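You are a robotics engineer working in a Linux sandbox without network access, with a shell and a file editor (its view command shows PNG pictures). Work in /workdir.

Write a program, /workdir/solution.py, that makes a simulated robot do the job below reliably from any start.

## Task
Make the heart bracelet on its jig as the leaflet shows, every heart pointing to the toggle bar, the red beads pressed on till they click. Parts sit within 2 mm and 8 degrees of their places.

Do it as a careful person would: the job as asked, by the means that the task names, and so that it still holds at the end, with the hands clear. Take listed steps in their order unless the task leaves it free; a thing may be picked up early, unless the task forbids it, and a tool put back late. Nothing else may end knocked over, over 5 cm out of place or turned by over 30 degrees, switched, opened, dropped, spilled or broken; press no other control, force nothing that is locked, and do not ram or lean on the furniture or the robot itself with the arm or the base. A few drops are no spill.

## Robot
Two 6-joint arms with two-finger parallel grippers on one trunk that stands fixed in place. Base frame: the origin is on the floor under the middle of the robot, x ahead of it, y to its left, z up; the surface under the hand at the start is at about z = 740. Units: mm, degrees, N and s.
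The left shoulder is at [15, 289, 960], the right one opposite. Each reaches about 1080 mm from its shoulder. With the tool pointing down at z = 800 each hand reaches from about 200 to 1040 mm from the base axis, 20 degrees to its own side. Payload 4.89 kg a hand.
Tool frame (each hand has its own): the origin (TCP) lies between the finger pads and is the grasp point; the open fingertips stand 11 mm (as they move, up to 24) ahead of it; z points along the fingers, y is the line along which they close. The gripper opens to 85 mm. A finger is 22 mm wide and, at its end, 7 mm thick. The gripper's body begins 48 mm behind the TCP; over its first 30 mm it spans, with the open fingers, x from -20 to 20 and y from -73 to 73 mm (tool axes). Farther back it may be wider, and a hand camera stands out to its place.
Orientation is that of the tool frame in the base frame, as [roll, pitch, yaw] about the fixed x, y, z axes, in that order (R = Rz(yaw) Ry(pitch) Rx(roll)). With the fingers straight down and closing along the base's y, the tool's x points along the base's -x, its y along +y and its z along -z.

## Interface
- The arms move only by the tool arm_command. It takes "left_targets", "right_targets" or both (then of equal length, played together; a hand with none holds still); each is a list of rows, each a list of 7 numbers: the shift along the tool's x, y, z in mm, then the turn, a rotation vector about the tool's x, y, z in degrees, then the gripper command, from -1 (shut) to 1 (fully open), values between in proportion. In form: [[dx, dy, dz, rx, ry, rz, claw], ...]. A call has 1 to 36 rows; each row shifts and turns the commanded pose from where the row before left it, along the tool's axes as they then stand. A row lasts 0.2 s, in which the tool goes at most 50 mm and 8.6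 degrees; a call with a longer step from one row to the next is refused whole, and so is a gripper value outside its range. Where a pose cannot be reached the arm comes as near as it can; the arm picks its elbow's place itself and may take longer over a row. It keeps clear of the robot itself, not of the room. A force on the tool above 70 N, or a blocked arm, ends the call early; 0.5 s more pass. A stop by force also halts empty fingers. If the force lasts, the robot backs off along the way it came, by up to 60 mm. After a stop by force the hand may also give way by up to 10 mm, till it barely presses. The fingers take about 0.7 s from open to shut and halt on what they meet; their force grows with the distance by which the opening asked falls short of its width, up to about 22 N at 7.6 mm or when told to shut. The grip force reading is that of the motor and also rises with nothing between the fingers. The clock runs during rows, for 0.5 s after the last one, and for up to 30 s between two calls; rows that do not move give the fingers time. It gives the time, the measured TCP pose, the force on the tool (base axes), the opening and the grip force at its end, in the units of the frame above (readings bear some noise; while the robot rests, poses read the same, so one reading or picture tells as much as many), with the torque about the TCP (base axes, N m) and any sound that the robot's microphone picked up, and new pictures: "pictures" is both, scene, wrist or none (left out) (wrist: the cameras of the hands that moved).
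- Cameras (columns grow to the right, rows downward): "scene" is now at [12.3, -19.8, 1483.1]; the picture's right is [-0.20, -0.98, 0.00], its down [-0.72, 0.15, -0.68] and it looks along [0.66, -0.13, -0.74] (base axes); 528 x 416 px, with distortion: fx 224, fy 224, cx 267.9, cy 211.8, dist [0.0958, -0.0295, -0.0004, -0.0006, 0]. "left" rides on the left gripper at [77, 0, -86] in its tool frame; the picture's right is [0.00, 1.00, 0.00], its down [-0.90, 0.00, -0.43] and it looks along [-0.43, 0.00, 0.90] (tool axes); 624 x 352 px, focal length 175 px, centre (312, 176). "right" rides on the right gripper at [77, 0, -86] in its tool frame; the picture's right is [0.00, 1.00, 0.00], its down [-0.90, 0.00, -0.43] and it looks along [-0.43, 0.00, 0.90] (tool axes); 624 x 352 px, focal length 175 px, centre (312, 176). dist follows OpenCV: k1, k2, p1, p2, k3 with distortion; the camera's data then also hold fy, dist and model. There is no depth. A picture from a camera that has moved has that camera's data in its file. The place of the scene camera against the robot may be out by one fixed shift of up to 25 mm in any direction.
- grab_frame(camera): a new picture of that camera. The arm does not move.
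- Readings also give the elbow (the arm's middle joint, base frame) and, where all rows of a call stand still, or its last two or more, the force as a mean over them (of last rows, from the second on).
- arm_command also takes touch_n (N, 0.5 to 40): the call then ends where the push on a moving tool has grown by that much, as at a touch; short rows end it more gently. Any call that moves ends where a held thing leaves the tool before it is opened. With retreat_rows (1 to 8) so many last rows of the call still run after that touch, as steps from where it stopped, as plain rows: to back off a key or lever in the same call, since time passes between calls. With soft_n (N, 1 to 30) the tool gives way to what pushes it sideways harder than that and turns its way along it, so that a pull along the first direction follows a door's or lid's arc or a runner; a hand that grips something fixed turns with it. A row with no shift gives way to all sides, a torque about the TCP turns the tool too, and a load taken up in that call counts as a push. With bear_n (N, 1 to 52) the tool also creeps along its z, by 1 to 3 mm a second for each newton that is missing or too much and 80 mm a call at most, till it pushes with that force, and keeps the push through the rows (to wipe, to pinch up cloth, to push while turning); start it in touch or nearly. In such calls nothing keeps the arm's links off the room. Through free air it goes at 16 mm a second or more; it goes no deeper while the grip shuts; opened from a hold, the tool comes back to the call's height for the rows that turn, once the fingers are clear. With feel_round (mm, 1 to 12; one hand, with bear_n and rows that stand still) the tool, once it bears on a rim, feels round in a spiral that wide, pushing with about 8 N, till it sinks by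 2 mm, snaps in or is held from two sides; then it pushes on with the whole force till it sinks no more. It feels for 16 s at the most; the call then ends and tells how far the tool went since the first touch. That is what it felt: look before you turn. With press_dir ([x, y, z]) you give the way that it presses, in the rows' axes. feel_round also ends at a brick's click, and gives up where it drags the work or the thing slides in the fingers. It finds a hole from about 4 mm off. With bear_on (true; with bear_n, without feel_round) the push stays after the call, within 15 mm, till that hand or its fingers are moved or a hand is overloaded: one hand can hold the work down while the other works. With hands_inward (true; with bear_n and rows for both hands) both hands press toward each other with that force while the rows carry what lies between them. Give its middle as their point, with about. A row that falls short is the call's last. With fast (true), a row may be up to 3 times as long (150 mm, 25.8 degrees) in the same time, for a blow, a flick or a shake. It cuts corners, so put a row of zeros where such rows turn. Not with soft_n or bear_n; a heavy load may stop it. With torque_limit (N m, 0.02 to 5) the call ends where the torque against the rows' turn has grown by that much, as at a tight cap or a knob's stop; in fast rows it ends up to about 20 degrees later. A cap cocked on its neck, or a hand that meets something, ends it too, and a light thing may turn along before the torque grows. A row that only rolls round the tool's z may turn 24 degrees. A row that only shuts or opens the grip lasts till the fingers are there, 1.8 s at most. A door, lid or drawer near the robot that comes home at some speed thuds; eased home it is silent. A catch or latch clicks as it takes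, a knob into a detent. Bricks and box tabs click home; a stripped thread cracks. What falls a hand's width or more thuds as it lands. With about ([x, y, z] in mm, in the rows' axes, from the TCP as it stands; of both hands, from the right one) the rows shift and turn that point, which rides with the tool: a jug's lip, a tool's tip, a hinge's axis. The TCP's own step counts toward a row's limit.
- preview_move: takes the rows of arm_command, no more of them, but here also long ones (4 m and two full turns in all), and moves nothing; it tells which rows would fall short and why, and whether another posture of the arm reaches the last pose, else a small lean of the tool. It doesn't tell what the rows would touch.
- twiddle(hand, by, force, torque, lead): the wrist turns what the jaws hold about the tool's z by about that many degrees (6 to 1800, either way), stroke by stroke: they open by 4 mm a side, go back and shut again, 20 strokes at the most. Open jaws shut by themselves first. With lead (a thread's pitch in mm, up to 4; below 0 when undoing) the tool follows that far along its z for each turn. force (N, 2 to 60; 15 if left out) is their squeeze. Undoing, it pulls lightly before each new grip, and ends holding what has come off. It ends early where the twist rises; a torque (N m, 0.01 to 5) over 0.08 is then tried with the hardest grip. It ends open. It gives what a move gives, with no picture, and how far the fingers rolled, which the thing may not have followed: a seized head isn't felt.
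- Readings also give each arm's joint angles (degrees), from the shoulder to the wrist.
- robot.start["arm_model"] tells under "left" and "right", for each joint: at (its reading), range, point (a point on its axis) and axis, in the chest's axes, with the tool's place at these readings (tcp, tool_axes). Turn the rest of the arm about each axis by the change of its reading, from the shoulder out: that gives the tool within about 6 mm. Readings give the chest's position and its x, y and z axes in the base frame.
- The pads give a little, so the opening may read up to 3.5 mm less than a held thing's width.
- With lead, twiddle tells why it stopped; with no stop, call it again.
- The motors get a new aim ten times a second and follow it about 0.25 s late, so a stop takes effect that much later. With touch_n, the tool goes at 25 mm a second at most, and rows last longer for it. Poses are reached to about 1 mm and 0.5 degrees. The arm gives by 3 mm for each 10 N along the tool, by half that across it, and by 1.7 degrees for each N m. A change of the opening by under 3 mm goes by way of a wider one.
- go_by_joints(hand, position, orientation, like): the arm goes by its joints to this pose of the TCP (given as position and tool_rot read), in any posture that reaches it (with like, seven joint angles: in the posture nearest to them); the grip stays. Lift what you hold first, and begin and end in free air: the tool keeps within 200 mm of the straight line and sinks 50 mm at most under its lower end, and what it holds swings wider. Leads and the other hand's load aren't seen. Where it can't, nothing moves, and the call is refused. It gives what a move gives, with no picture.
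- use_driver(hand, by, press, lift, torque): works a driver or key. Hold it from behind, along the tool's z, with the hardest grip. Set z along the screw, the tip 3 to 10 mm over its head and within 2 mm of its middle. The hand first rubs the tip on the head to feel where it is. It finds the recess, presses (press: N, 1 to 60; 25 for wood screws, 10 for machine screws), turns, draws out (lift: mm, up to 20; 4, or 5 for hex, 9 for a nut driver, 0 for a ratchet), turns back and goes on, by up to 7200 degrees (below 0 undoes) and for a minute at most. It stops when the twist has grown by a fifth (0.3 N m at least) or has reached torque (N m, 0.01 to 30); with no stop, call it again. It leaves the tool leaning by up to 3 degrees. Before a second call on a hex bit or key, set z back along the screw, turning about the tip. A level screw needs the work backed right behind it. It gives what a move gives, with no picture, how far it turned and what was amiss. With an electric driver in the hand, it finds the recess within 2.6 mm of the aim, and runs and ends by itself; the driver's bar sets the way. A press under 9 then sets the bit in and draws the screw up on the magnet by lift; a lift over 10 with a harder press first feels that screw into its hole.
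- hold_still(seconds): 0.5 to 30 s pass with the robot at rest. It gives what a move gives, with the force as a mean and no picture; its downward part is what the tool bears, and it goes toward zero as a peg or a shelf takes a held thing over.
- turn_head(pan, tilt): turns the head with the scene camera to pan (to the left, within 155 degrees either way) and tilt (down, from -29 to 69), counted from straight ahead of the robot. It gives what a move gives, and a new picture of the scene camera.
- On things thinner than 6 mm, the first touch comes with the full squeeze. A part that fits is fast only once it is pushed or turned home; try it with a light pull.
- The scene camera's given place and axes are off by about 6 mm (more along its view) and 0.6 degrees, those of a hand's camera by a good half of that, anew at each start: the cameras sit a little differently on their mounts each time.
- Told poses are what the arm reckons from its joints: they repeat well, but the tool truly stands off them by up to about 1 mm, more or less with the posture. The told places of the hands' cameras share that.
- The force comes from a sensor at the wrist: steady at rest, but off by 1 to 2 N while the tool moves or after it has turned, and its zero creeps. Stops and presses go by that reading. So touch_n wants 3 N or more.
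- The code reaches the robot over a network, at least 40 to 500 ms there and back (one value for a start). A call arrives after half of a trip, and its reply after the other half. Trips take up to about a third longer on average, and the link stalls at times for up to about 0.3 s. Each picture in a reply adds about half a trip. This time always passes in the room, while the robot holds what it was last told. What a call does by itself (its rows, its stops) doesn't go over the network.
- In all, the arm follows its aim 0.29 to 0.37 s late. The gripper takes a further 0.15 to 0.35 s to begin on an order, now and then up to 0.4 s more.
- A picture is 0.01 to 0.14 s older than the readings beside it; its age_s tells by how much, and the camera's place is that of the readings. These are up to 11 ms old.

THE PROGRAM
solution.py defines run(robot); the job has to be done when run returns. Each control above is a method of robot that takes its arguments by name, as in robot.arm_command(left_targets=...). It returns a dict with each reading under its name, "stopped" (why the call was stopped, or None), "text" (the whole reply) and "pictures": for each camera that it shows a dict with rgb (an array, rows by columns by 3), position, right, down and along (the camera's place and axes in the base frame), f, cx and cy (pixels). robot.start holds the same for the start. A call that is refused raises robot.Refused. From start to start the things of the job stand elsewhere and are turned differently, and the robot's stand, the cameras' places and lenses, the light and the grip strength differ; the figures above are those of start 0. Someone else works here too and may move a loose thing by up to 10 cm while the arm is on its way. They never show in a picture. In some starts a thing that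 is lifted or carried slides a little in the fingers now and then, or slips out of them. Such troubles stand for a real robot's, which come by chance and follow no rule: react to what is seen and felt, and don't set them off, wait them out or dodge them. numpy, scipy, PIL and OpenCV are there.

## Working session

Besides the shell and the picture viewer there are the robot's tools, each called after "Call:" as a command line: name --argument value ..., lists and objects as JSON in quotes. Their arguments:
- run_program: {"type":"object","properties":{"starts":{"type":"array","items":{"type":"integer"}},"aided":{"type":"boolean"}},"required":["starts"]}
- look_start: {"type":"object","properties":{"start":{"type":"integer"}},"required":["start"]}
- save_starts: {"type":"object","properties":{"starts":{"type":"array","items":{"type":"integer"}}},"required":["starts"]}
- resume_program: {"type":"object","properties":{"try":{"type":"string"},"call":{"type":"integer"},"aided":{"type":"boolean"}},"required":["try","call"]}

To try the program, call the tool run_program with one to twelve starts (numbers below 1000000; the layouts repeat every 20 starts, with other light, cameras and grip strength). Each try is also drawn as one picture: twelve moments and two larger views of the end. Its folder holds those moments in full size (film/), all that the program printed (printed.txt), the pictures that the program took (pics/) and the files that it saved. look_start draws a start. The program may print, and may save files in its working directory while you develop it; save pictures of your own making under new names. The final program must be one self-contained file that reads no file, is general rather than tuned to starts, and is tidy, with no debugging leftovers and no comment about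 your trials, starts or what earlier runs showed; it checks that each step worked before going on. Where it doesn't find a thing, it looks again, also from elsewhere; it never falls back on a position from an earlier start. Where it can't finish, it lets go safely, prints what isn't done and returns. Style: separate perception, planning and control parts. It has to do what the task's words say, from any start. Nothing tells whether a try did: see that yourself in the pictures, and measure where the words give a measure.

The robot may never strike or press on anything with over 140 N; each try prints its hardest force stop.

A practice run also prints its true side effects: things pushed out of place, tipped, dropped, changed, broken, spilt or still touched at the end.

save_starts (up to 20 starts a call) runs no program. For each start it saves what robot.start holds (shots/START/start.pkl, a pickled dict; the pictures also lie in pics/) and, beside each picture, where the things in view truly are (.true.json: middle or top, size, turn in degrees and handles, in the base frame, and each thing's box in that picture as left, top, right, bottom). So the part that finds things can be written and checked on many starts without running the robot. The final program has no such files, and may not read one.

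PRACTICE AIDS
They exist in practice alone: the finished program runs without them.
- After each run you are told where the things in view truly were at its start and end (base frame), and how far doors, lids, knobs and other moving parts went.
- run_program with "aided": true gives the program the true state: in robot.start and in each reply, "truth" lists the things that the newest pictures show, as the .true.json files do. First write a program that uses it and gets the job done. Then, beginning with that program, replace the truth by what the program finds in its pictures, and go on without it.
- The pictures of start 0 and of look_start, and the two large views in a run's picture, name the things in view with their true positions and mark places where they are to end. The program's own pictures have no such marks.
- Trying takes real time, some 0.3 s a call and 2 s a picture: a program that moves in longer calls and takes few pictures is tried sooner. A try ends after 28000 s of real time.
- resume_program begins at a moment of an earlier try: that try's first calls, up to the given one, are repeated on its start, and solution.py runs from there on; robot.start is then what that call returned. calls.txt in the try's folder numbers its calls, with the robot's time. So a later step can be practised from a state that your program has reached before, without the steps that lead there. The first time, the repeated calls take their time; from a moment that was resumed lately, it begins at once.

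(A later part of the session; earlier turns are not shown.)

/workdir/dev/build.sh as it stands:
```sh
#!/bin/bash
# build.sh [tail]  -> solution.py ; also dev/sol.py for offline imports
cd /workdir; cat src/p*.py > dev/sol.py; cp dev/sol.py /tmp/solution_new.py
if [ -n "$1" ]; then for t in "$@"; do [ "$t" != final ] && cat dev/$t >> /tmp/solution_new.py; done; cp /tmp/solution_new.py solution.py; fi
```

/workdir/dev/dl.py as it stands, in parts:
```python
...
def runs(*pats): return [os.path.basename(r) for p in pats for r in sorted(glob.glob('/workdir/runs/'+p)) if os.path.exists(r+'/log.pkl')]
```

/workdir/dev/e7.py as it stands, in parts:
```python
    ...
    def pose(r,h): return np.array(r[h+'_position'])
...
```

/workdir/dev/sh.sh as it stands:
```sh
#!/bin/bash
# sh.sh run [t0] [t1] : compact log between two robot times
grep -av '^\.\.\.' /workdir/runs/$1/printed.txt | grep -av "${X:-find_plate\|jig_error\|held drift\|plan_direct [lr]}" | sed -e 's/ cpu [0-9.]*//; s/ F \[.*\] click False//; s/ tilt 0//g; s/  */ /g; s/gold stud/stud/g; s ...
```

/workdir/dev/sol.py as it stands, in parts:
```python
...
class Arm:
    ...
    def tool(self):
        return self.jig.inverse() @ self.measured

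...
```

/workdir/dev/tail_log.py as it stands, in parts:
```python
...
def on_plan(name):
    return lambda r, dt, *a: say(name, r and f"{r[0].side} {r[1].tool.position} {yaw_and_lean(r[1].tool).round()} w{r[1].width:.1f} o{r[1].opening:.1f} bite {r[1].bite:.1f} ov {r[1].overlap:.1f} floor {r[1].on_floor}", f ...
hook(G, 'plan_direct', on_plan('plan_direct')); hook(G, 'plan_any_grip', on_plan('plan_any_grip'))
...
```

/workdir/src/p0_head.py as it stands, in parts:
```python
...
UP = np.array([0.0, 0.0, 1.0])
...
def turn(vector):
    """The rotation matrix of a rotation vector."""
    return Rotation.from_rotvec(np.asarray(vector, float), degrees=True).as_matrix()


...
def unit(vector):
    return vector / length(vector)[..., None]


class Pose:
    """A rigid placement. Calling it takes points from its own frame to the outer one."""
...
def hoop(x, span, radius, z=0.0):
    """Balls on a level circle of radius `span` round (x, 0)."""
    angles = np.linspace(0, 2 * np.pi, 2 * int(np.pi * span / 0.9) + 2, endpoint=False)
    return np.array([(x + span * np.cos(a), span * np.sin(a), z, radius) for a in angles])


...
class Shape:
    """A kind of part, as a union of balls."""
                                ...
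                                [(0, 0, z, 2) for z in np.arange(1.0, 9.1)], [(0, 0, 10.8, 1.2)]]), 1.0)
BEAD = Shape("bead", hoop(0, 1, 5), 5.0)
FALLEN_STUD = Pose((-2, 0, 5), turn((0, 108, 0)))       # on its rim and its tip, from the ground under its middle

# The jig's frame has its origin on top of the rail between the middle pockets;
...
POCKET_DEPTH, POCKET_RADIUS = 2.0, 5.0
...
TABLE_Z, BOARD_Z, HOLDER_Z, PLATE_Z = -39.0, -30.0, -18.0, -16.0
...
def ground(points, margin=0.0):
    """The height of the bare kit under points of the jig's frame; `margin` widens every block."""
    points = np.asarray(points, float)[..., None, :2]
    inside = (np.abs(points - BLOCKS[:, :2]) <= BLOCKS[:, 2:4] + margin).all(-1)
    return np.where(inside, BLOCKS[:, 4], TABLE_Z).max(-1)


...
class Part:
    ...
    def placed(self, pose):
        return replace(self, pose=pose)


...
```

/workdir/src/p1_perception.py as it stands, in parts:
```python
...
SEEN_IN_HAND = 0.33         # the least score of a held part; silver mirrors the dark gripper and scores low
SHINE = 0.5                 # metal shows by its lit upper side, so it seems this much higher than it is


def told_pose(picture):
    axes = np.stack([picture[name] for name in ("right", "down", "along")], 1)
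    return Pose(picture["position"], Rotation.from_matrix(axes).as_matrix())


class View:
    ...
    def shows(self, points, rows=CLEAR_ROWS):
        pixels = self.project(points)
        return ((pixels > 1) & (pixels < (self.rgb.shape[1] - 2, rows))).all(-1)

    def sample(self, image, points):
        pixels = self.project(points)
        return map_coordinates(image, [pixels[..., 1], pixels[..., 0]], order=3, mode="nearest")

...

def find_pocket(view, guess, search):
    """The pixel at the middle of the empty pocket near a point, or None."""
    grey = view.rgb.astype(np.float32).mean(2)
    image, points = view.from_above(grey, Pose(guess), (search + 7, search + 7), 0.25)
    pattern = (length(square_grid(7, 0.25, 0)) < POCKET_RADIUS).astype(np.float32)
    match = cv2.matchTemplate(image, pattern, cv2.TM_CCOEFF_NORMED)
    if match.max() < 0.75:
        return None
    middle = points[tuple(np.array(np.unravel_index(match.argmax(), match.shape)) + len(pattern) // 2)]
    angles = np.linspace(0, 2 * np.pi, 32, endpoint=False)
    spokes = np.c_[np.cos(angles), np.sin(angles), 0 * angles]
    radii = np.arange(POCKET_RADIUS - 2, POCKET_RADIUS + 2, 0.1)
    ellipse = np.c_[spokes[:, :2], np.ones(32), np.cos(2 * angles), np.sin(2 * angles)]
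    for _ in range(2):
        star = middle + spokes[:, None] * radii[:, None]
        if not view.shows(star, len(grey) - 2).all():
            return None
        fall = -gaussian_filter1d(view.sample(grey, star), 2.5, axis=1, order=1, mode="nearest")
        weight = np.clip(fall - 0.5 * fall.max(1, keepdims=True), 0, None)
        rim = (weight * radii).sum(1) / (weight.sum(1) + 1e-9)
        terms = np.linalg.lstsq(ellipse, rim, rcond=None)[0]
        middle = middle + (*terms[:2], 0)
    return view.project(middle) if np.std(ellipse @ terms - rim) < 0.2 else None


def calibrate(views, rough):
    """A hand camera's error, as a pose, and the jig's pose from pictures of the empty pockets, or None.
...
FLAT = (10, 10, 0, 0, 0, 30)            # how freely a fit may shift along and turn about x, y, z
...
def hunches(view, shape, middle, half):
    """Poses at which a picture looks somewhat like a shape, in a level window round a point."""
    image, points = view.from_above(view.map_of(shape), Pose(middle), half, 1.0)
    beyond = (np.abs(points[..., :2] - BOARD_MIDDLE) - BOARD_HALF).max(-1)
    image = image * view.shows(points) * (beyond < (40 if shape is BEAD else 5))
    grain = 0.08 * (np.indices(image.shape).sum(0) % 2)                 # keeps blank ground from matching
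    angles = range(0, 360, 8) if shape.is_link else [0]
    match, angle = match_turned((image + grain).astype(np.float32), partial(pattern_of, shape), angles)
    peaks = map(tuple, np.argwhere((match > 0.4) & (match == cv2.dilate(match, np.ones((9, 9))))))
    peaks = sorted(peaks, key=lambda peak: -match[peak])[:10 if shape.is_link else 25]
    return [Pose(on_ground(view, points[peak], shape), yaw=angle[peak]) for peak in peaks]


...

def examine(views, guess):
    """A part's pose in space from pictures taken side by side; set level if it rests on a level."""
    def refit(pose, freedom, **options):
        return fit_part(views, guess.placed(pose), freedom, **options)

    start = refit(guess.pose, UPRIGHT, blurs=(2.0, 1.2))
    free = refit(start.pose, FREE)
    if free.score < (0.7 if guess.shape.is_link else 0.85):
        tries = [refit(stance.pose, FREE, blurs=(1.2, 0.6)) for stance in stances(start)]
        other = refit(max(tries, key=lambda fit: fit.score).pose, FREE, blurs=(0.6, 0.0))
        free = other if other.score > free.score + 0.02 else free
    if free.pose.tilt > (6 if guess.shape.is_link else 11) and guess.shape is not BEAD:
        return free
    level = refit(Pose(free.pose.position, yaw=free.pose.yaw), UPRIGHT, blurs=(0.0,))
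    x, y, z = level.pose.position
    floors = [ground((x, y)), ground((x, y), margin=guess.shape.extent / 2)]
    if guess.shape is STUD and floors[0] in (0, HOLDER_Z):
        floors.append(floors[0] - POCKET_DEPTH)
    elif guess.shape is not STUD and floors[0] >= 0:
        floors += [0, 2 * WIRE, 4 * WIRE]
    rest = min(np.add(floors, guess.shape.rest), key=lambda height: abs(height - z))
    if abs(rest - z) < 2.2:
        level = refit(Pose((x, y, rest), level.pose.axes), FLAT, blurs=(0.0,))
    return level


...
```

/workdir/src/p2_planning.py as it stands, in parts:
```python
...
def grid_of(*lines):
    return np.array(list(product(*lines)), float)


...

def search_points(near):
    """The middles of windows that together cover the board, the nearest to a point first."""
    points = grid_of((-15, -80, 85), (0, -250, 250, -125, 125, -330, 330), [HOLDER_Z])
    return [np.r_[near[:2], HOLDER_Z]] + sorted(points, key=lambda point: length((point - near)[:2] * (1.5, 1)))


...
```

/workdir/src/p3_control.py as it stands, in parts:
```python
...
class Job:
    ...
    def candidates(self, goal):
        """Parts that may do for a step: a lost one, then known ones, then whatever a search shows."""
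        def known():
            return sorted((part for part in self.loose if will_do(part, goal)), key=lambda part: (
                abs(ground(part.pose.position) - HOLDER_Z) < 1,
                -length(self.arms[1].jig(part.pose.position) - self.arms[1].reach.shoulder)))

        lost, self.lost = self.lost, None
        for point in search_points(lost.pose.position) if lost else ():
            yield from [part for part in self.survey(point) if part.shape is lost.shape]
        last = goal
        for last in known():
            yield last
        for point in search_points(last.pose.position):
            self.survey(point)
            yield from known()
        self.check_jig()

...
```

```bash
cd /workdir; python3 - <<'E'
def sub(path, old, new):
    s=open(path).read(); assert s.count(old)==1,(path,old,s.count(old)); open(path,'w').write(s.replace(old,new))
sub('src/p0_head.py','''BEAD = Shape("bead", hoop(0, 1, 5), 5.0)
''','''BEAD = Shape("bead", hoop(0, 1, 5), 5.0)
BEAD_OUTLINE = np.vstack([BEAD.balls, hoop(0, 4.2, 1.5, -3.5), hoop(0, 2.6, 3, 2)])     # squarer round its hole
''')
P='src/p1_perception.py'
sub(P,'''def examine(views, guess):''','''def outline_misses(view, middle, stances):
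    """For each of several ways to turn a bead, how far its outline would be from the one in the picture."""
    sight = unit(middle - view.pose.position)
    across = unit(np.cross(sight, (0, 1, 0)))
    spokes = CIRCLE @ np.array([across, np.cross(sight, across)])
    radii = np.arange(3, 9, 0.1)
    red, blue = (view.sample(view.rgb[..., channel].astype(float), middle + spokes[:, None] * radii[:, None])
                 for channel in (0, 2))
    redness = red - blue * (red[:, -10:].mean(1) / (blue[:, -10:].mean(1) + 1))[:, None]
    rim = steepest_fall(redness, radii, radii > 4.2)
    size_and_place, facing = np.c_[np.ones(len(CIRCLE)), CIRCLE], CIRCLE @ CIRCLE.T
    misses = []
    for axes in stances:
        support = (BEAD_OUTLINE[:, :3] @ axes.T @ spokes.T + BEAD_OUTLINE[:, 3:]).max(0)
        miss = rim - (support / np.maximum(facing, 0.3)).min(1)
        misses.append(np.abs(miss - size_and_place @ np.linalg.lstsq(size_and_place, miss, rcond=None)[0]).mean())
    return np.array(misses)


def bead_stance(views, bead):
    """A bead as it rests: upright, upside down with its dark hole showing, or on its side."""
    middle, ring = bead.pose.position, np.c_[CIRCLE, np.zeros(len(CIRCLE))]
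    inner, outer = (np.mean([np.median(view.sample(view.rgb[..., 0].astype(float), middle + UP * 4.5 + ring * radius))
                             for view in views]) for radius in (0.8, 3.6))
    if inner < 0.7 * outer:
        return bead.placed(Pose(middle, turn((180, 0, 0))))
    stances = [np.eye(3)] + [turn(UP * yaw) @ turn((0, 90, 0)) for yaw in range(0, 360, 6)]
    misses = sum(outline_misses(view, middle, stances) for view in views)
    on_side = ground(middle) < 0 and misses[0] > 1.15 * misses.min()
    return bead.placed(Pose(middle + UP, stances[misses.argmin()])) if on_side else bead


def examine(views, guess):''')
sub(P,'''        level = refit(Pose((x, y, rest), level.pose.axes), FLAT, blurs=(0.0,))
    return level
''','''        level = refit(Pose((x, y, rest), level.pose.axes), FLAT, blurs=(0.0,))
    return bead_stance(views, level) if guess.shape is BEAD and level.score else level
''')
sub(P,'''    angles = np.linspace(0, 2 * np.pi, 32, endpoint=False)
    spokes = np.c_[np.cos(angles), np.sin(angles), 0 * angles]
    radii = np.arange(POCKET_RADIUS - 2, POCKET_RADIUS + 2, 0.1)
    ellipse = np.c_[spokes[:, :2], np.ones(32), np.cos(2 * angles), np.sin(2 * angles)]
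    for _ in range(2):
        star = middle + spokes[:, None] * radii[:, None]
        if not view.shows(star, len(grey) - 2).all():
            return None
        fall = -gaussian_filter1d(view.sample(grey, star), 2.5, axis=1, order=1, mode="nearest")
        weight = np.clip(fall - 0.5 * fall.max(1, keepdims=True), 0, None)
        rim = (weight * radii).sum(1) / (weight.sum(1) + 1e-9)
''','''    radii = np.arange(POCKET_RADIUS - 2, POCKET_RADIUS + 2, 0.1)
    cos, sin, _ = CIRCLE.T
    ellipse = np.c_[cos, sin, np.ones(len(CIRCLE)), cos ** 2 - sin ** 2, cos * sin]
    for _ in range(2):
        star = middle + CIRCLE[:, None] * radii[:, None]
        if not view.shows(star, len(grey) - 2).all():
            return None
        rim = steepest_fall(view.sample(grey, star), radii)
''')
sub(P,'''def find_pocket(view, guess, search):''','''def steepest_fall(profiles, places, allowed=True):
    """The place at which each profile falls most steeply."""
    fall = -gaussian_filter1d(profiles, 2.5, axis=1, order=1, mode="nearest") * allowed
    weight = np.clip(fall - 0.5 * fall.max(1, keepdims=True), 0, None)
    return (weight * places).sum(1) / (weight.sum(1) + 1e-9)


def find_pocket(view, guess, search):''')
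sub(P,"spokes = CIRCLE @ np.array([across, np.cross(sight, across)])","spokes = CIRCLE @ np.array([across, np.cross(sight, across), sight])")
sub(P,"np.c_[np.ones(len(CIRCLE)), CIRCLE], CIRCLE @ CIRCLE.T","CIRCLE + UP, CIRCLE @ CIRCLE.T")
sub(P,"    middle, ring = bead.pose.position, np.c_[CIRCLE, np.zeros(len(CIRCLE))]\n","    middle = bead.pose.position\n")
sub(P,"middle + UP * 4.5 + ring * radius))","middle + UP * 4.5 + CIRCLE * radius))")
sub(P,'''

def told_pose''','''CIRCLE = np.array([turn(UP * angle)[:, 0] for angle in np.linspace(0, 360, 32, endpoint=False)])


def told_pose''')
sub(P,'''    image = image * view.shows(points) * (beyond < (40 if shape is BEAD else 5))
''','''    image = image * view.shows(points) * (beyond < (ROLLING_WAY if shape is BEAD else 5)) * (ground(points, 8) < 50)
''')
sub(P,'''SHINE = 0.5 ''','''ROLLING_WAY = 130.0         # how far beyond the board a bead is looked for
SHINE = 0.5 ''')
P='src/p2_planning.py'
sub(P,'''def search_points(near):
    """The middles of windows that together cover the board, the nearest to a point first."""
    points = grid_of((-15, -80, 85), (0, -250, 250, -125, 125, -330, 330), [HOLDER_Z])
''','''def search_points(part):
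    """The middles of windows that cover all places where a part may be, the nearest to its last place first."""
    near, points = part.pose.position, grid_of((-15, -80, 85), (0, -250, 250, -125, 125, -330, 330), [HOLDER_Z])
    if part.shape is BEAD:
        points = [*points, *grid_of([-200], range(-440, 441, 220), [TABLE_Z]), *grid_of([-60, 80], [-440, 440], [TABLE_Z])]
''')
C='src/p3_control.py'
sub(C,"search_points(lost.pose.position)","search_points(lost)")
sub(C,"search_points(last.pose.position)","search_points(last)")
E
dev/build.sh; cat > /tmp/a.py <<'E'
import sys; sys.path.insert(0,'/tmp'); sys.path.insert(0,'/workdir/dev')
from b import S
from dl import *
out=[]
for run,i,p,k in S:
    vs=[view(run,i-1),view(run,i)]
    r=examine(vs,Part(BEAD,'red',Pose(p)))
    out.append(f"{k}:{r.tilt:.0f}"+(f"@{np.degrees(np.arctan2(*r.pose.axes[1::-1,2])):.0f} z{r.pose.position[2]:.0f}" if 10<r.tilt<170 else ''))
print(' '.join(out))
# calibration unchanged?
for run in runs('026*')[:3]:
    vs=[view(run,i) for i in range(1,7)]
    r=calibrate(vs,Pose(UP*0)); print(r and (r[0].position,r[1].position,r[1].yaw))
E
timeout 500 python3 -u /tmp/a.py
```

```text
ly -20:90@-18 z-24 ly 90:90@84 z-24 ly -85:90@-84 z-24 ly 90:90@90 z-24 ud:180 ud:180 ud:180 ud:180 ud:180 up:0 up:0 up:0 up:0 up:0 up:0 up:0 up:0 up:0 up:0 up:0 up:0 up:0 up:0 up:0 up:0 up:0 up:0 up:0 up:0 up:0 up:0 up:0 up:0 up:0 up:0
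(array([ 3.34, -3.42, -2.09]), array([-5.14,  3.27,  0.  ]), np.float64(0.02622926181795683))
(array([-0.54,  1.59, -4.07]), array([-0.14,  1.1 ,  0.  ]), np.float64(-0.016336246114533794))
(array([-1.01,  0.2 , -9.05]), array([-0.95,  3.91,  0.  ]), np.float64(0.05760680558228406))
```

```bash
cd /workdir; dev/build.sh tail_log.py
```

```text
(no output)
```

Call:
run_program --starts '[900016,900025,900003]' --aided true

```text
start 900016: the program ran to its end; ended at 877 s after 429 calls; force stops 0; side effects: none; picture: runs/029_start900016/film.png
truly, at the start (base frame, mm): gold heart link middle [715.0, 255.0, 762.0], turned -180.0 degrees; copper heart link middle [715.0, 195.0, 762.0], turned -180.0 degrees; silver heart link middle [715.0, 135.0, 762.0], turned -180.0 degrees; copper heart link middle [635.0, 225.0, 762.0], turned -180.0 degrees; gold heart link middle [635.0, 165.0, 762.0], turned -180.0 degrees; toggle bar middle [637.0, 105.0, 762.0], turned -180.0 degrees; toggle ring middle [635.0, 285.0, 762.0], turned -180.0 degrees; bracelet jig middle [690.0, -30.0, 765.0], turned -90.0 degrees; work board middle [700.0, -30.0, 750.0], turned -90.0 degrees
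truly, at the end (base frame, mm): link stud middle [690.0, 50.0, 783.0], turned -90.0 degrees; link stud middle [690.0, 18.0, 783.0], turned -93.0 degrees; link stud middle [690.0, -14.0, 783.0], turned -90.0 degrees; link stud middle [690.0, -46.0, 783.0], turned -90.0 degrees; link stud middle [690.0, -78.0, 783.0], turned -90.0 degrees; link stud middle [690.0, -110.0, 783.0], turned -90.0 degrees; gold heart link middle [690.0, 34.0, 780.0], turned -91.0 degrees; copper heart link middle [715.0, 195.0, 762.0], turned -180.0 degrees; silver heart link middle [691.0, -30.0, 780.0], turned -90.0 degrees; copper heart link middle [635.0, 225.0, 762.0], turned -180.0 degrees; gold heart link middle [609.0, 37.0, 750.0], turned -63.0 degrees; toggle bar middle [637.0, 105.0, 762.0], turned -180.0 degrees; cap bead middle [715.0, -190.0, 766.0], turned -90.0 degrees; cap bead middle [715.0, -226.0, 766.0], turned -90.0 degrees; cap bead middle [715.0, -262.0, 766.0], turned -90.0 degrees; cap bead middle [715.0, -298.0, 766.0], turned -90.0 degrees
2 (left hand): the held thing left the tool; the commanded pose is now the measured one
Trying again: stopped in row 3 (left hand): the held thing left the tool; the commanded pose is now the measured one
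t=871 c=427 l v141 find_plate (array([-0.18, -0.1 ,  0.  ]), np.float64(-0.07))
t=872 c=428 l v142 jig_error (array([ 0.25, -0.33,  0.  ]), np.float64(-0.21))
Stopped: the gold heart could not be seated. Not on the jig: gold heart, copper heart, copper heart, gold toggle ring, gold toggle bar, red bead, red bead, red bead, red bead, red bead, red bead.
............................................................................................................................................................................................................................................................................................................................................................................................................................................................................................................................................................................................................................................................................................................................................................................................................................................................................................................................................................................................................................................................................................................................................................................................................................................................................................................................................................................................................................................................................................................................................................................................................................................................................................................................................................................................................................................................................................................................................................................
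t=877 c=429 l v142 END cpu 89 seated 8

start 900025: the program ran to its end; ended at 1139 s after 489 calls; force stops 0; side effects: none; picture: runs/029_start900025/film.png
truly, at the start (base frame, mm): gold heart link middle [765.0, 205.0, 762.0], turned -180.0 degrees; copper heart link middle [765.0, 145.0, 762.0], turned -180.0 degrees; silver heart link middle [765.0, 85.0, 762.0], turned -180.0 degrees; copper heart link middle [685.0, 175.0, 762.0], turned -180.0 degrees; gold heart link middle [685.0, 115.0, 762.0], turned -180.0 degrees; toggle bar middle [687.0, 55.0, 762.0], turned -180.0 degrees; toggle ring middle [685.0, 235.0, 762.0], turned 180.0 degrees; bracelet jig middle [740.0, -80.0, 765.0], turned -90.0 degrees; work board middle [750.0, -80.0, 750.0], turned -90.0 degrees
truly, at the end (base frame, mm): link stud middle [740.0, 0.0, 783.0], turned -90.0 degrees; link stud middle [740.0, -32.0, 783.0], turned -90.0 degrees; link stud middle [740.0, -64.0, 783.0], turned -85.0 degrees; link stud middle [740.0, -96.0, 783.0], turned -90.0 degrees; link stud middle [740.0, -128.0, 783.0], turned -90.0 degrees; link stud middle [740.0, -160.0, 783.0], turned -89.0 degrees; gold heart link middle [740.0, -16.0, 780.0], turned -89.0 degrees; copper heart link middle [741.0, -48.0, 782.0], turned -90.0 degrees; silver heart link middle [740.0, -80.0, 780.0], turned -90.0 degrees; copper heart link middle [649.0, 57.0, 750.0], turned 156.0 degrees; gold heart link middle [739.0, -144.0, 780.0], turned -90.0 degrees; toggle bar middle [687.0, 55.0, 762.0], turned -180.0 degrees; toggle ring middle [685.0, 235.0, 762.0], turned -180.0 degrees; cap bead middle [765.0, -240.0, 766.0], turned -90.0 degrees; cap bead middle [765.0, -276.0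, 766.0], turned -90.0 degrees; cap bead middle [765.0, -312.0, 766.0], turned -90.0 degrees
.py", line 903, in plan_any_grip
    return best if best or skews[0] else plan_any_grip(part, arms, others, failed, skews=(skews[1], 1.0))
                                         ~~~~~~~~~~~~~^^^^^^^^^^^^^^^^^^^^^^^^^^^^^^^^^^^^^^^^^^^^^^^^^^^
  File "solution.py", line 1549, in new
    t = time.process_time(); r = old(*a, **k); after(r, time.process_time() - t, *a, **k); return r
                                               ~~~~~^^^^^^^^^^^^^^^^^^^^^^^^^^^^^^^^^^^^^
TypeError: on_plan.<locals>.<lambda>() got an unexpected keyword argument 'skews'
......................................................................................................................................................................................................................................................................................................................................................................................................................................................................................................................................................................................................................................................................................................................................................................................................................................................................................................................................................................................................................................................................................................................................................................................................................................................................................................................................................................................................................................................................................................................................................................................................................................................................................................................................................................................................................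......................................................................................................................................................
t=1139 c=489 r v170 END cpu 107 seated 10

start 900003: the program ran to its end; ended at 896 s after 449 calls; force stops 0; side effects: none; picture: runs/029_start900003/film.png
truly, at the start (base frame, mm): gold heart link middle [715.0, 305.0, 762.0], turned -180.0 degrees; copper heart link middle [715.0, 245.0, 762.0], turned -180.0 degrees; silver heart link middle [715.0, 185.0, 762.0], turned -180.0 degrees; copper heart link middle [635.0, 275.0, 762.0], turned -180.0 degrees; gold heart link middle [635.0, 215.0, 762.0], turned -180.0 degrees; toggle bar middle [637.0, 155.0, 762.0], turned -180.0 degrees; toggle ring middle [635.0, 335.0, 762.0], turned 180.0 degrees; cap bead middle [715.0, -140.0, 766.0], turned -90.0 degrees; cap bead middle [715.0, -184.0, 766.0], turned -33.0 degrees; cap bead middle [715.0, -248.0, 766.0], turned -90.0 degrees; cap bead middle [715.0, -284.0, 766.0], turned -90.0 degrees; bracelet jig middle [690.0, 20.0, 765.0], turned -90.0 degrees; work board middle [700.0, 20.0, 750.0], turned -90.0 degrees
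truly, at the end (base frame, mm): link stud middle [690.0, 100.0, 783.0], turned -89.0 degrees; link stud middle [690.0, 68.0, 783.0], turned -90.0 degrees; link stud middle [690.0, 36.0, 783.0], turned -90.0 degrees; link stud middle [690.0, 4.0, 783.0], turned -89.0 degrees; link stud middle [690.0, -28.0, 783.0], turned -90.0 degrees; link stud middle [690.0, -60.0, 783.0], turned -90.0 degrees; gold heart link middle [690.0, 84.0, 780.0], turned -90.0 degrees; copper heart link middle [746.0, 84.0, 750.0], turned -60.0 degrees; silver heart link middle [690.0, 20.0, 780.0], turned -90.0 degrees; gold heart link middle [690.0, -44.0, 780.0], turned -90.0 degrees; toggle bar middle [637.0, 155.0, 762.0], turned -180.0 degrees; cap bead middle [715.0, -140.0, 766.0], turned -90.0 degrees; cap bead middle [715.0, -184.0, 766.0], turned -33.0 degrees; bracelet jig middle [690.0, 20.0, 765.0], turned -90.0 degrees; work board middle [700.0, 20.0, 750.0], turned -90.0 degrees; leaflet middle [970.0, 20.0, 873.0], turned -90.0 degrees
ion.py", line 903, in plan_any_grip
    return best if best or skews[0] else plan_any_grip(part, arms, others, failed, skews=(skews[1], 1.0))
                                         ~~~~~~~~~~~~~^^^^^^^^^^^^^^^^^^^^^^^^^^^^^^^^^^^^^^^^^^^^^^^^^^^
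  File "solution.py", line 1549, in new
    t = time.process_time(); r = old(*a, **k); after(r, time.process_time() - t, *a, **k); return r
                                               ~~~~~^^^^^^^^^^^^^^^^^^^^^^^^^^^^^^^^^^^^^
TypeError: on_plan.<locals>.<lambda>() got an unexpected keyword argument 'skews'
............................................................................................................................................................................................................................................................................................................................................................................................................................................................................................................................................................................................................................................................................................................................................................................................................................................................................................................................................................................................................................................................................................................................................................................................................................................................................................................................................................................................................................................................................................................................................................................................................................................................................................................................................................................................................................................................................................................................................................................
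t=896 c=449 l v146 END cpu 87 seated 9
```

```bash
cd /workdir; sed -i 's/return lambda r, dt, \*a: say(name/return lambda r, dt, *a, **k: say(name/' dev/tail_log.py; cat > dev/rec.sh <<'E'
#!/bin/bash
# recovery events only
W=400 /workdir/dev/sh.sh "$@" | grep -a "INJECT\|Trying\|any_grip\|PUT\|Stopped\|LAID\|TOSS\|toss\|shove\|SHOVE\|done\|GAVE\|Error\|examine .*\(-2[4-9]\.[0-9]\|tilt\)" | sed -e 's/examine \[[^]]*\] -> /ex /; s/plan_any_grip/any/; s/stopped in row.*left the tool.*/LEFT TOOL/; s/ v[0-9]* / /' | uniq -c | sed 's/^ *1 //' | cut -c1-${W:-150}
E
chmod +x dev/rec.sh; for s in 900016 900025 900003; do echo == $s; dev/rec.sh 029_start$s; done
```

```text
== 900016
t=129 r INJECT drop of stud
Trying again: the stud slipped out of the fingers
t=141 r ex [stud -53.3,47.4,-29.0 yaw 7.6 s0.88] truth [-53.3 47.9 -24.3] yaw -90.0
t=163 l INJECT drop of stud
Trying again: the stud slipped out of the fingers
t=176 l ex [stud -86.2,48.8,-29.0 yaw 1.8 s0.85] truth [-86.1 48.9 -24.1] yaw -91.0
t=261 r INJECT drop of stud
Trying again: the stud slipped out of the fingers
t=275 r ex [stud -100.6,-267.6,-29.0 yaw -1.9 s0.84] truth [-100.7 -267. -24.8] yaw -90.0
t=428 l INJECT drop of silver heart
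Trying again: the silver heart slipped out of the fingers
t=457 r ex [silver heart 87.3,-1.0,-28.9 yaw 76.0 s0.72] truth [ 87.7 -0.2 -29.4] yaw -104.0
t=457 r any right [87.45 -1.35 -5.91] [78. 46.] w29.0 o38.0 bite 2.3 ov -1.3 floor True
t=485 r PUT DOWN [silver heart 25.2,165.3,-16.0 yaw 0.0 s0.72] [ 2. 46.]
t=552 l INJECT drop of gold heart
Trying again: the gold heart slipped out of the fingers
t=566 l ex [gold heart -99.5,132.7,-28.9 yaw 19.7 s0.80] truth [-100. 132.9 -29. ] yaw -160.0
t=566 l any left [-99.54 132.44 -5.91] [22. 46.] w29.0 o38.0 bite 2.4 ov -1.2 floor True
t=593 l PUT DOWN [gold heart -54.5,195.2,-16.9 yaw -0.1 s0.80] [ 2. 46.]
t=614 l INJECT drop of gold heart
Trying again: the gold heart slipped out of the fingers
t=630 l ex [gold heart -84.4,-63.7,-28.9 yaw 91.1 s0.82] truth [-84.3 -63.1 -29.3] yaw -89.0
t=630 l any right [-84.96 -50.98 -5.91] [-86. 46.] w29.0 o38.0 bite 2.5 ov -0.9 floor True
Trying again: the gold heart slipped out of the fingers
t=673 r ex [gold heart -90.8,18.0,-28.9 yaw -167.8 s0.83] truth [-90.3 18. -29.4] yaw 12.0
t=673 r any right [-88.93 9.39 -8.4 ] [-78. -55.] w41.4 o50.4 bite 2.9 ov -0.8 floor True
Trying again: the fingers missed the gold heart
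t=709 r ex [gold heart -82.6,5.6,-28.9 yaw -172.7 s0.82] truth [-82.3 6. -29.4] yaw 7.0
t=709 r any right [-95.13 3.72 -5.91] [10. 46.] w29.0 o38.0 bite 2.5 ov -0.9 floor True
Trying again: the gold heart slipped out of the fingers
t=742 r ex [gold heart -70.3,36.8,-28.9 yaw 150.4 s0.84] truth [-70.3 37. -29.4] yaw -30.0
t=742 r any left [-81.69 42.82 -5.91] [-26. 46.] w29.0 o38.0 bite 2.5 ov -0.9 floor True
Trying again: the fingers missed the gold heart
t=781 l ex [gold heart -76.8,39.9,-28.9 yaw 122.1 s0.82] truth [-76.1 39.9 -29.1] yaw -58.0
t=781 l any left [-84.08 50.6 -5.91] [-54. 46.] w29.0 o38.0 bite 2.5 ov -0.9 floor True
t=803 l INJECT drop of gold heart
Trying again: the gold heart slipped out of the fingers
t=817 l ex [gold heart -73.6,80.4,-28.9 yaw 128.4 s0.82] truth [-73. 80.9 -29.1] yaw -52.0
t=817 l any left [-66.75 85.8 -8.4 ] [ 38. -55.] w41.4 o50.4 bite 2.9 ov -0.9 floor True
Trying again: the fingers met something on their way to the gold heart
t=842 l ex [gold heart -73.7,80.3,-28.9 yaw 128.1 s0.83] truth [-73. 80.9 -29.1] yaw -52.0
t=842 l any left [-80.66 74.85 -8.4 ] [-142. -55.] w41.4 o50.4 bite 2.9 ov -0.7 floor True
      2 Trying again: LEFT TOOL
Stopped: the gold heart could not be seated. Not on the jig: gold heart, copper heart, copper heart, gold toggle ring, gold toggle bar, bead, bead, be
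== 900025
t=149 r INJECT drop of stud
Trying again: the stud slipped out of the fingers
t=165 r ex [stud -40.7,47.9,-29.0 yaw 5.7 s0.87] truth [-41.4 46.9 -24.7] yaw -90.0
t=219 r INJECT drop of stud
Trying again: the stud slipped out of the fingers
t=234 r ex [stud -47.3,16.8,-29.0 yaw 5.7 s0.86] truth [-47.4 15.9 -24.7] yaw -90.0
Trying again: the fingers missed the stud
t=257 r ex [stud -113.2,-48.9,-29.0 yaw -9.6 s0.86] truth [-113.4 -50.1 -24.8] yaw -90.0
t=270 r INJECT drop of stud
Trying again: the stud slipped out of the fingers
t=286 r ex [stud -75.6,16.3,-29.6 yaw 7.1 tilt 12 s0.85] truth [-76.4 14.9 -24.7] yaw -89.0
t=286 r any right [-81.39 16.43 -2.11] [-2. 12.] w4.0 o13.0 bite 3.8 ov 11.0 floor False
t=313 r PUT DOWN [stud -94.7,-0.1,-29.0 yaw 9.1 s0.85] [0. 0.]
t=319 r ex [stud -95.1,0.0,-29.0 yaw -3.7 s0.84] truth [-95.4 -1.1 -24.7] yaw -86.0
t=497 l INJECT drop of gold heart
Trying again: the gold heart slipped out of the fingers
t=514 l ex [gold heart 74.3,255.3,-28.9 yaw 9.9 s0.82] truth [ 74.9 255.6 -28.4] yaw -170.0
t=514 l any left [ 73.09 263.63 -8.4 ] [ 98. -55.] w41.4 o50.4 bite 2.8 ov -1.3 floor True
      2 Trying again: LEFT TOOL
t=547 l ex [gold heart 71.3,282.9,-28.9 yaw -78.1 s0.84] truth [ 72.8 283.5 -28.4] yaw 102.0
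t=547 l any left [ 70.29 283.25 -5.9 ] [-70. 46.] w28.9 o37.9 bite 2.4 ov -1.2 floor True
Trying again: the gold heart slipped out of the fingers
t=581 l ex [gold heart 88.1,292.3,-28.9 yaw -46.7 s0.81] truth [ 88.7 293.6 -28.4] yaw 133.0
t=581 l any left [ 87.7 292.59 -5.91] [-46. 46.] w29.0 o38.0 bite 2.4 ov -1.0 floor True
t=608 l PUT DOWN [gold heart 25.4,284.6,-17.1 yaw 0.4 s0.81] [ 1. 46.]
t=787 l INJECT drop of gold heart
Trying again: the gold heart slipped out of the fingers
t=813 r ex [gold heart -71.3,-63.8,-28.9 yaw 89.9 s0.80] truth [-71.4 -64.1 -29.8] yaw -90.0
t=813 r any right [-71.73 -50.89 -5.91] [-86. 46.] w29.0 o33.0 bite 2.5 ov -0.9 floor True
Trying again: the fingers missed the gold heart
t=846 r ex [gold heart -78.1,-63.2,-28.9 yaw 89.7 s0.82] truth [-78.4 -64.1 -29.8] yaw -90.0
t=846 r any right [-77.56 -63.63 -5.91] [94. 46.] w29.0 o38.0 bite 2.4 ov -1.0 floor True
t=864 r INJECT drop of gold heart
Trying again: the gold heart slipped out of the fingers
t=890 l any left [-5.37 99.09 21.46] [-62. 0.] w41.4 o50.4 bite 3.8 ov 10.4 floor False
t=923 l PUT DOWN [gold heart 24.8,164.4,-14.0 yaw 0.0 s0.78] [-92. 0.]
t=1045 l INJECT drop of copper heart
Trying again: the copper heart slipped out of the fingers
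t=1064 l ex [copper heart -101.3,76.6,-28.9 yaw 57.1 s0.80] truth [-100.4 76.9 -28.6] yaw -123.0
t=1064 l any right [-94.17 71.81 -8.4 ] [-34. -55.] w41.4 o50.4 bite 2.8 ov -1.1 floor True
Trying again: the fingers met something on their way to the copper heart
t=1106 r ex [copper heart -100.9,76.8,-28.9 yaw 57.1 s0.77] truth [-101.4 75.9 -29.7] yaw -123.0
t=1106 r any right [-101.62 76.45 -5.91] [54. 46.] w29.0 o38.0 bite 2.5 ov -0.9 floor True
Trying again: the copper heart slipped out of the fingers
t=1139 r ex [copper heart -91.6,136.1,-28.9 yaw -24.4 s0.78] truth [-91.4 135.9 -29.6] yaw 156.0 tilt 180
 arm, grip = direct or any(part, self.arms, self.others(part), self.failed) or (None, None)
 File "solution.py", line 903, in any
 return best if best or skews[0] else any(part, arms, others, failed, skews=(skews[1], 1.0))
TypeError: on_plan.<locals>.<lambda>() got an unexpected keyword argument 'skews'
== 900003
t=101 r INJECT drop of stud
Trying again: the stud slipped out of the fingers
t=115 r ex [stud -67.0,81.7,-29.0 yaw 4.0 s0.90] truth [-66.1 81.4 -24.4] yaw -90.0
t=139 l INJECT drop of stud
Trying again: the stud slipped out of the fingers
t=152 l ex [stud -97.8,79.8,-29.0 yaw 3.4 s0.90] truth [-96.4 79.3 -23.7] yaw -90.0
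t=213 r INJECT drop of stud
Trying again: the stud slipped out of the fingers
t=226 r ex [stud -53.4,47.2,-29.0 yaw 1.0 s0.92] truth [-53. 46.5 -24.4] yaw -90.0
t=318 r INJECT drop of stud
Trying again: the stud slipped out of the fingers
t=332 r ex [stud -74.4,-267.3,-29.0 yaw 2.8 s0.91] truth [ -74.9 -267.6 -24.6] yaw -90.0
t=531 l INJECT drop of gold heart
Trying again: the gold heart slipped out of the fingers
t=546 l ex [gold heart -69.5,-66.1,-28.9 yaw 81.7 s0.85] truth [-68.2 -66.7 -28.5] yaw -98.0
t=546 l any right [-70.46 -66.57 -5.9 ] [74. 46.] w28.9 o32.9 bite 2.4 ov -1.1 floor True
Trying again: the gold heart slipped out of the fingers
t=583 r ex [gold heart -68.2,1.1,-28.9 yaw -131.5 s0.84] truth [-67.8 0.4 -29.5] yaw 49.0 tilt 180
t=583 r any left [-76.89 -8.36 -5.91] [46. 46.] w29.0 o38.0 bite 2.4 ov -1.0 floor True
Trying again: the fingers missed the gold heart
t=622 l ex [gold heart -73.4,7.2,-28.9 yaw -133.9 s0.85] truth [-72.3 6.3 -28.6] yaw 46.0 tilt 180
t=622 l any right [-67.16 1.56 -8.4 ] [-42. -55.] w41.4 o45.4 bite 2.8 ov -1.3 floor True
Trying again: the fingers met something on their way to the gold heart
t=655 r ex [gold heart -73.5,7.2,-28.9 yaw -133.8 s0.84] truth [-72.8 6.4 -29.5] yaw 46.0 tilt 180
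t=655 r any left [-70.89 9.87 -7.63] [ 46. -55.] w29.0 o38.0 bite 2.9 ov -0.8 floor True
Trying again: the fingers met something on their way to the gold heart
t=688 l ex [gold heart -73.4,7.2,-28.9 yaw -134.2 s0.85] truth [-72.3 6.3 -28.6] yaw 46.0 tilt 180
t=688 l any left [-85.13 -3.84 -7.63] [-138. -55.] w29.0 o38.0 bite 2.9 ov -0.7 floor True
t=715 l PUT DOWN [gold heart -95.1,-0.6,-28.5 yaw -86.2 s0.85] [-90. -55.]
t=724 l ex [gold heart -95.6,-0.1,-28.9 yaw -86.7 s0.84] truth [-94.3 -0.7 -28.6] yaw 94.0 tilt 180
t=724 l any left [-95.22 0.66 -5.91] [-90. 46.] w29.0 o38.0 bite 2.4 ov -1.0 floor True
Trying again: the gold heart slipped out of the fingers
t=768 l ex [gold heart -55.5,186.0,-19.8 yaw 4.1 tilt 46 s0.81] truth [-54.5 185.3 -18.8] yaw -176.0 tilt 135
t=768 l any left [-55.46 181.3 -0.98] [ 90. -12.] w41.3 o50.3 bite 3.8 ov 1.5 floor False
t=794 l PUT DOWN [gold heart 25.4,165.2,-13.0 yaw -0.2 tilt 3 s0.81] [ 85. -55.]
t=802 l ex [gold heart 24.8,164.6,-16.9 yaw 4.6 s0.81] truth [ 25.6 164.4 -16.8] yaw -175.0 tilt 180
t=833 l ex [gold heart -0.2,-63.3,1.1 yaw 89.6 s0.79] truth [ 0.8 -64.6 1.5] yaw -90.0 tilt 180
t=846 l INJECT drop of copper heart
Trying again: the copper heart slipped out of the fingers
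t=863 l ex [copper heart 78.0,48.5,-28.9 yaw 83.3 s0.84] truth [ 78.7 47.4 -28.6] yaw -97.0
t=863 l any left [78.2 47.76 -5.91] [86. 46.] w29.0 o38.0 bite 2.5 ov -0.9 floor True
Trying again: the copper heart slipped out of the fingers
t=896 l ex [copper heart 55.9,64.2,-28.9 yaw 119.9 s0.85] truth [ 56.6 63.4 -28.7] yaw -60.0 tilt 180
 arm, grip = direct or any(part, self.arms, self.others(part), self.failed) or (None, None)
 File "solution.py", line 903, in any
 return best if best or skews[0] else any(part, arms, others, failed, skews=(skews[1], 1.0))
TypeError: on_plan.<locals>.<lambda>() got an unexpected keyword argument 'skews'
```

```bash
cd /workdir; ls; wc -l src/*; cat dev/build.sh; cat src/p0_head.py
```

```text
dev
pics
runs
shots
solution.py
src
start0
  183 src/p0_head.py
  500 src/p1_perception.py
  315 src/p2_planning.py
  528 src/p3_control.py
 1526 total
#!/bin/bash
# build.sh [tail]  -> solution.py ; also dev/sol.py for offline imports
cd /workdir; cat src/p*.py > dev/sol.py; cp dev/sol.py /tmp/solution_new.py
if [ -n "$1" ]; then for t in "$@"; do [ "$t" != final ] && cat dev/$t >> /tmp/solution_new.py; done; cp /tmp/solution_new.py solution.py; fi
"""Make the heart bracelet on its jig, as the leaflet shows.

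The file has four parts: what is known of the kit, perception, planning and control.
Lengths are in mm, angles in degrees, forces in N.
"""
import re
from dataclasses import dataclass, field, replace
from functools import cache, cached_property, partial
from itertools import islice, product

import cv2
import numpy as np
from scipy.interpolate import CubicSpline
from scipy.ndimage import gaussian_filter1d, map_coordinates
from scipy.optimize import least_squares
from scipy.spatial.transform import Rotation

# ======================================================================================
# Geometry and the kit
# ======================================================================================

UP = np.array([0.0, 0.0, 1.0])
LEVEL = np.array([1.0, 1.0, 0.0])
TABLE_HEIGHT = 740.0


def turn(vector):
    """The rotation matrix of a rotation vector."""
    return Rotation.from_rotvec(np.asarray(vector, float), degrees=True).as_matrix()


def wrap(angle, period=360.0):
    return (angle + period / 2) % period - period / 2


def length(vector):
    return np.linalg.norm(vector, axis=-1)


def unit(vector):
    return vector / length(vector)[..., None]


class Pose:
    """A rigid placement. Calling it takes points from its own frame to the outer one."""

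    def __init__(self, position=(0, 0, 0), axes=None, yaw=0.0):
        self.position = np.array(position, float)
        self.axes = turn(UP * yaw) if axes is None else axes

    def __call__(self, points):
        return np.asarray(points, float) @ self.axes.T + self.position

    def __matmul__(self, other):
        return Pose(self(other.position), self.axes @ other.axes)

    def local(self, points):
        return (np.asarray(points, float) - self.position) @ self.axes

    def inverse(self):
        return Pose(self.local((0, 0, 0)), self.axes.T)

    def shifted(self, shift):
        return Pose(self.position + shift, self.axes)

    @property
    def yaw(self):
        return np.degrees(np.arctan2(self.axes[1, 0], self.axes[0, 0]))

    @property
    def tilt(self):
        return np.degrees(np.arccos(np.clip(self.axes[2, 2], -1, 1)))


def strand(points, radius, z=0.0):
    """Balls (x, y, z, radius) strung along a smooth curve through points of a level plane."""
    points = np.asarray(points, float)
    way = np.r_[0, np.cumsum(length(np.diff(points, axis=0)))]
    xy = CubicSpline(way, points)(np.linspace(0, way[-1], int(way[-1] / 0.9) + 2))
    return np.c_[xy, np.full(len(xy), z), np.full(len(xy), radius)]


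def hoop(x, span, radius, z=0.0):
    """Balls on a level circle of radius `span` round (x, 0)."""
    angles = np.linspace(0, 2 * np.pi, 2 * int(np.pi * span / 0.9) + 2, endpoint=False)
    return np.array([(x + span * np.cos(a), span * np.sin(a), z, radius) for a in angles])


@dataclass(frozen=True, eq=False)
class Shape:
    """A kind of part, as a union of balls."""
    name: str
    balls: np.ndarray
    rest: float                 # height of its origin over the surface that it rests on
    eyelets: tuple = ()         # x of each eyelet; parts without any are round about their z

    @property
    def is_link(self):
        return bool(self.eyelets)

    @property
    def extent(self):
        return (length(self.balls[:, :3]) + self.balls[:, 3]).max()


WIRE = 1.1
HALF_HEART = np.array([(-12.6, 0.2), (-8.7, 4.5), (-4.7, 8.3), (-0.3, 11.5), (3.3, 13.0), (6.5, 13.4),
                       (9.8, 12.6), (12.3, 10.2), (13.3, 7.0), (12.5, 3.8), (10.3, 1.7), (7.3, 1.2),
                       (4.3, 1.3), (2.0, 2.6), (1.1, 5.0), (2.1, 7.5), (4.6, 8.5), (6.7, 7.7), (7.2, 5.7)])
HEART = Shape("heart", np.vstack([strand(HALF_HEART, WIRE), strand(HALF_HEART * (1, -1), WIRE),
                                  hoop(16, 3.6, WIRE), hoop(-16, 3.6, WIRE)]), WIRE, (16.0, -16.0))
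RING = Shape("toggle ring", np.vstack([hoop(-4.1, 7.9, WIRE), hoop(9, 3.6, WIRE)]), WIRE, (9.0,))
BAR = Shape("toggle bar", np.vstack([hoop(7, 3.6, WIRE), strand([(3.4, 0), (-9, 0)], 1.3),
                                     strand([(-9.5, -10.9), (-9.5, 10.9)], WIRE),
                                     strand([(-11.1, -10.9), (-11.1, 10.9)], WIRE)]), WIRE, (7.0,))
STUD = Shape("stud", np.vstack([hoop(0, 4, 1), hoop(0, 2.3, 1),
                                [(0, 0, z, 2) for z in np.arange(1.0, 9.1)], [(0, 0, 10.8, 1.2)]]), 1.0)
BEAD = Shape("bead", hoop(0, 1, 5), 5.0)
BEAD_OUTLINE = np.vstack([BEAD.balls, hoop(0, 4.2, 1.5, -3.5), hoop(0, 2.6, 3, 2)])     # squarer round its hole
FALLEN_STUD = Pose((-2, 0, 5), turn((0, 108, 0)))       # on its rim and its tip, from the ground under its middle

# The jig's frame has its origin on top of the rail between the middle pockets;
# its y runs along the rail to the end where the toggle ring goes.
POCKETS = (80.0, 48.0, 16.0, -16.0, -48.0, -80.0)
POCKET_DEPTH, POCKET_RADIUS = 2.0, 5.0
PLATE_HALF = np.array([35.0, 115.0])
TABLE_Z, BOARD_Z, HOLDER_Z, PLATE_Z = -39.0, -30.0, -18.0, -16.0
BOARD_MIDDLE, BOARD_HALF = np.array([10.0, 0.0]), np.array([150.0, 390.0])
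HEART_STANDS = ((-55, 195), (-55, 255), (25, 165), (25, 225), (25, 285))
BLOCKS = np.array(                               # middle x, y, half size x, y, top
    [(*BOARD_MIDDLE, *BOARD_HALF, BOARD_Z), (0, 0, *PLATE_HALF, PLATE_Z), (0, 0, 8, 103, 0),
     (0, 95, 7, 8, 2), (0, -95, 7, 8, 2), (280, 0, 97, 210, 230),               # end steps, leaflet
     (-55, -250, 8, 105, HOLDER_Z), (25, -250, 8, 105, HOLDER_Z),               # rails of studs and beads
     (-55, 135, 15, 5, HOLDER_Z), (-55, 315, 14, 5, HOLDER_Z)]                  # stands of the links
    + [(x, y, 22, 5.5, HOLDER_Z) for x, y in HEART_STANDS])


def ground(points, margin=0.0):
    """The height of the bare kit under points of the jig's frame; `margin` widens every block."""
    points = np.asarray(points, float)[..., None, :2]
    inside = (np.abs(points - BLOCKS[:, :2]) <= BLOCKS[:, 2:4] + margin).all(-1)
    return np.where(inside, BLOCKS[:, 4], TABLE_Z).max(-1)


@dataclass(eq=False)
class Part:
    shape: Shape
    colour: str
    pose: Pose
    score: float = 1.0

    @property
    def name(self):
        return f"{self.colour} {self.shape.name}"

    @property
    def balls(self):
        return np.c_[self.pose(self.shape.balls[:, :3]), self.shape.balls[:, 3]]

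    @property
    def bottom(self):
        balls = self.balls
        return (balls[:, 2] - balls[:, 3]).min()

    @property
    def tilt(self):
        """Links are the same on both faces."""
        return abs(wrap(self.pose.tilt, 180)) if self.shape.is_link else self.pose.tilt

    def placed(self, pose):
        return replace(self, pose=pose)


# The leaflet's steps, with each part's place in the jig's frame. A heart's point is at its -x.
LEAFLET = (
    [Part(STUD, "gold", Pose((0, y, STUD.rest - POCKET_DEPTH))) for y in POCKETS]
    + [Part(HEART, colour, Pose((0, y, WIRE), yaw=90)) for colour, y in (("gold", 64), ("silver", 0), ("gold", -64))]
    + [Part(HEART, "copper", Pose((0, y, 3 * WIRE), yaw=90)) for y in (32, -32)]
    + [Part(RING, "gold", Pose((0, POCKETS[0] + RING.eyelets[0], 3 * WIRE), yaw=-90)),
       Part(BAR, "gold", Pose((0, POCKETS[-1] - BAR.eyelets[0], 3 * WIRE), yaw=90))]
    + [Part(BEAD, "red", Pose((0, y, 4 * WIRE + BEAD.rest))) for y in POCKETS])
```

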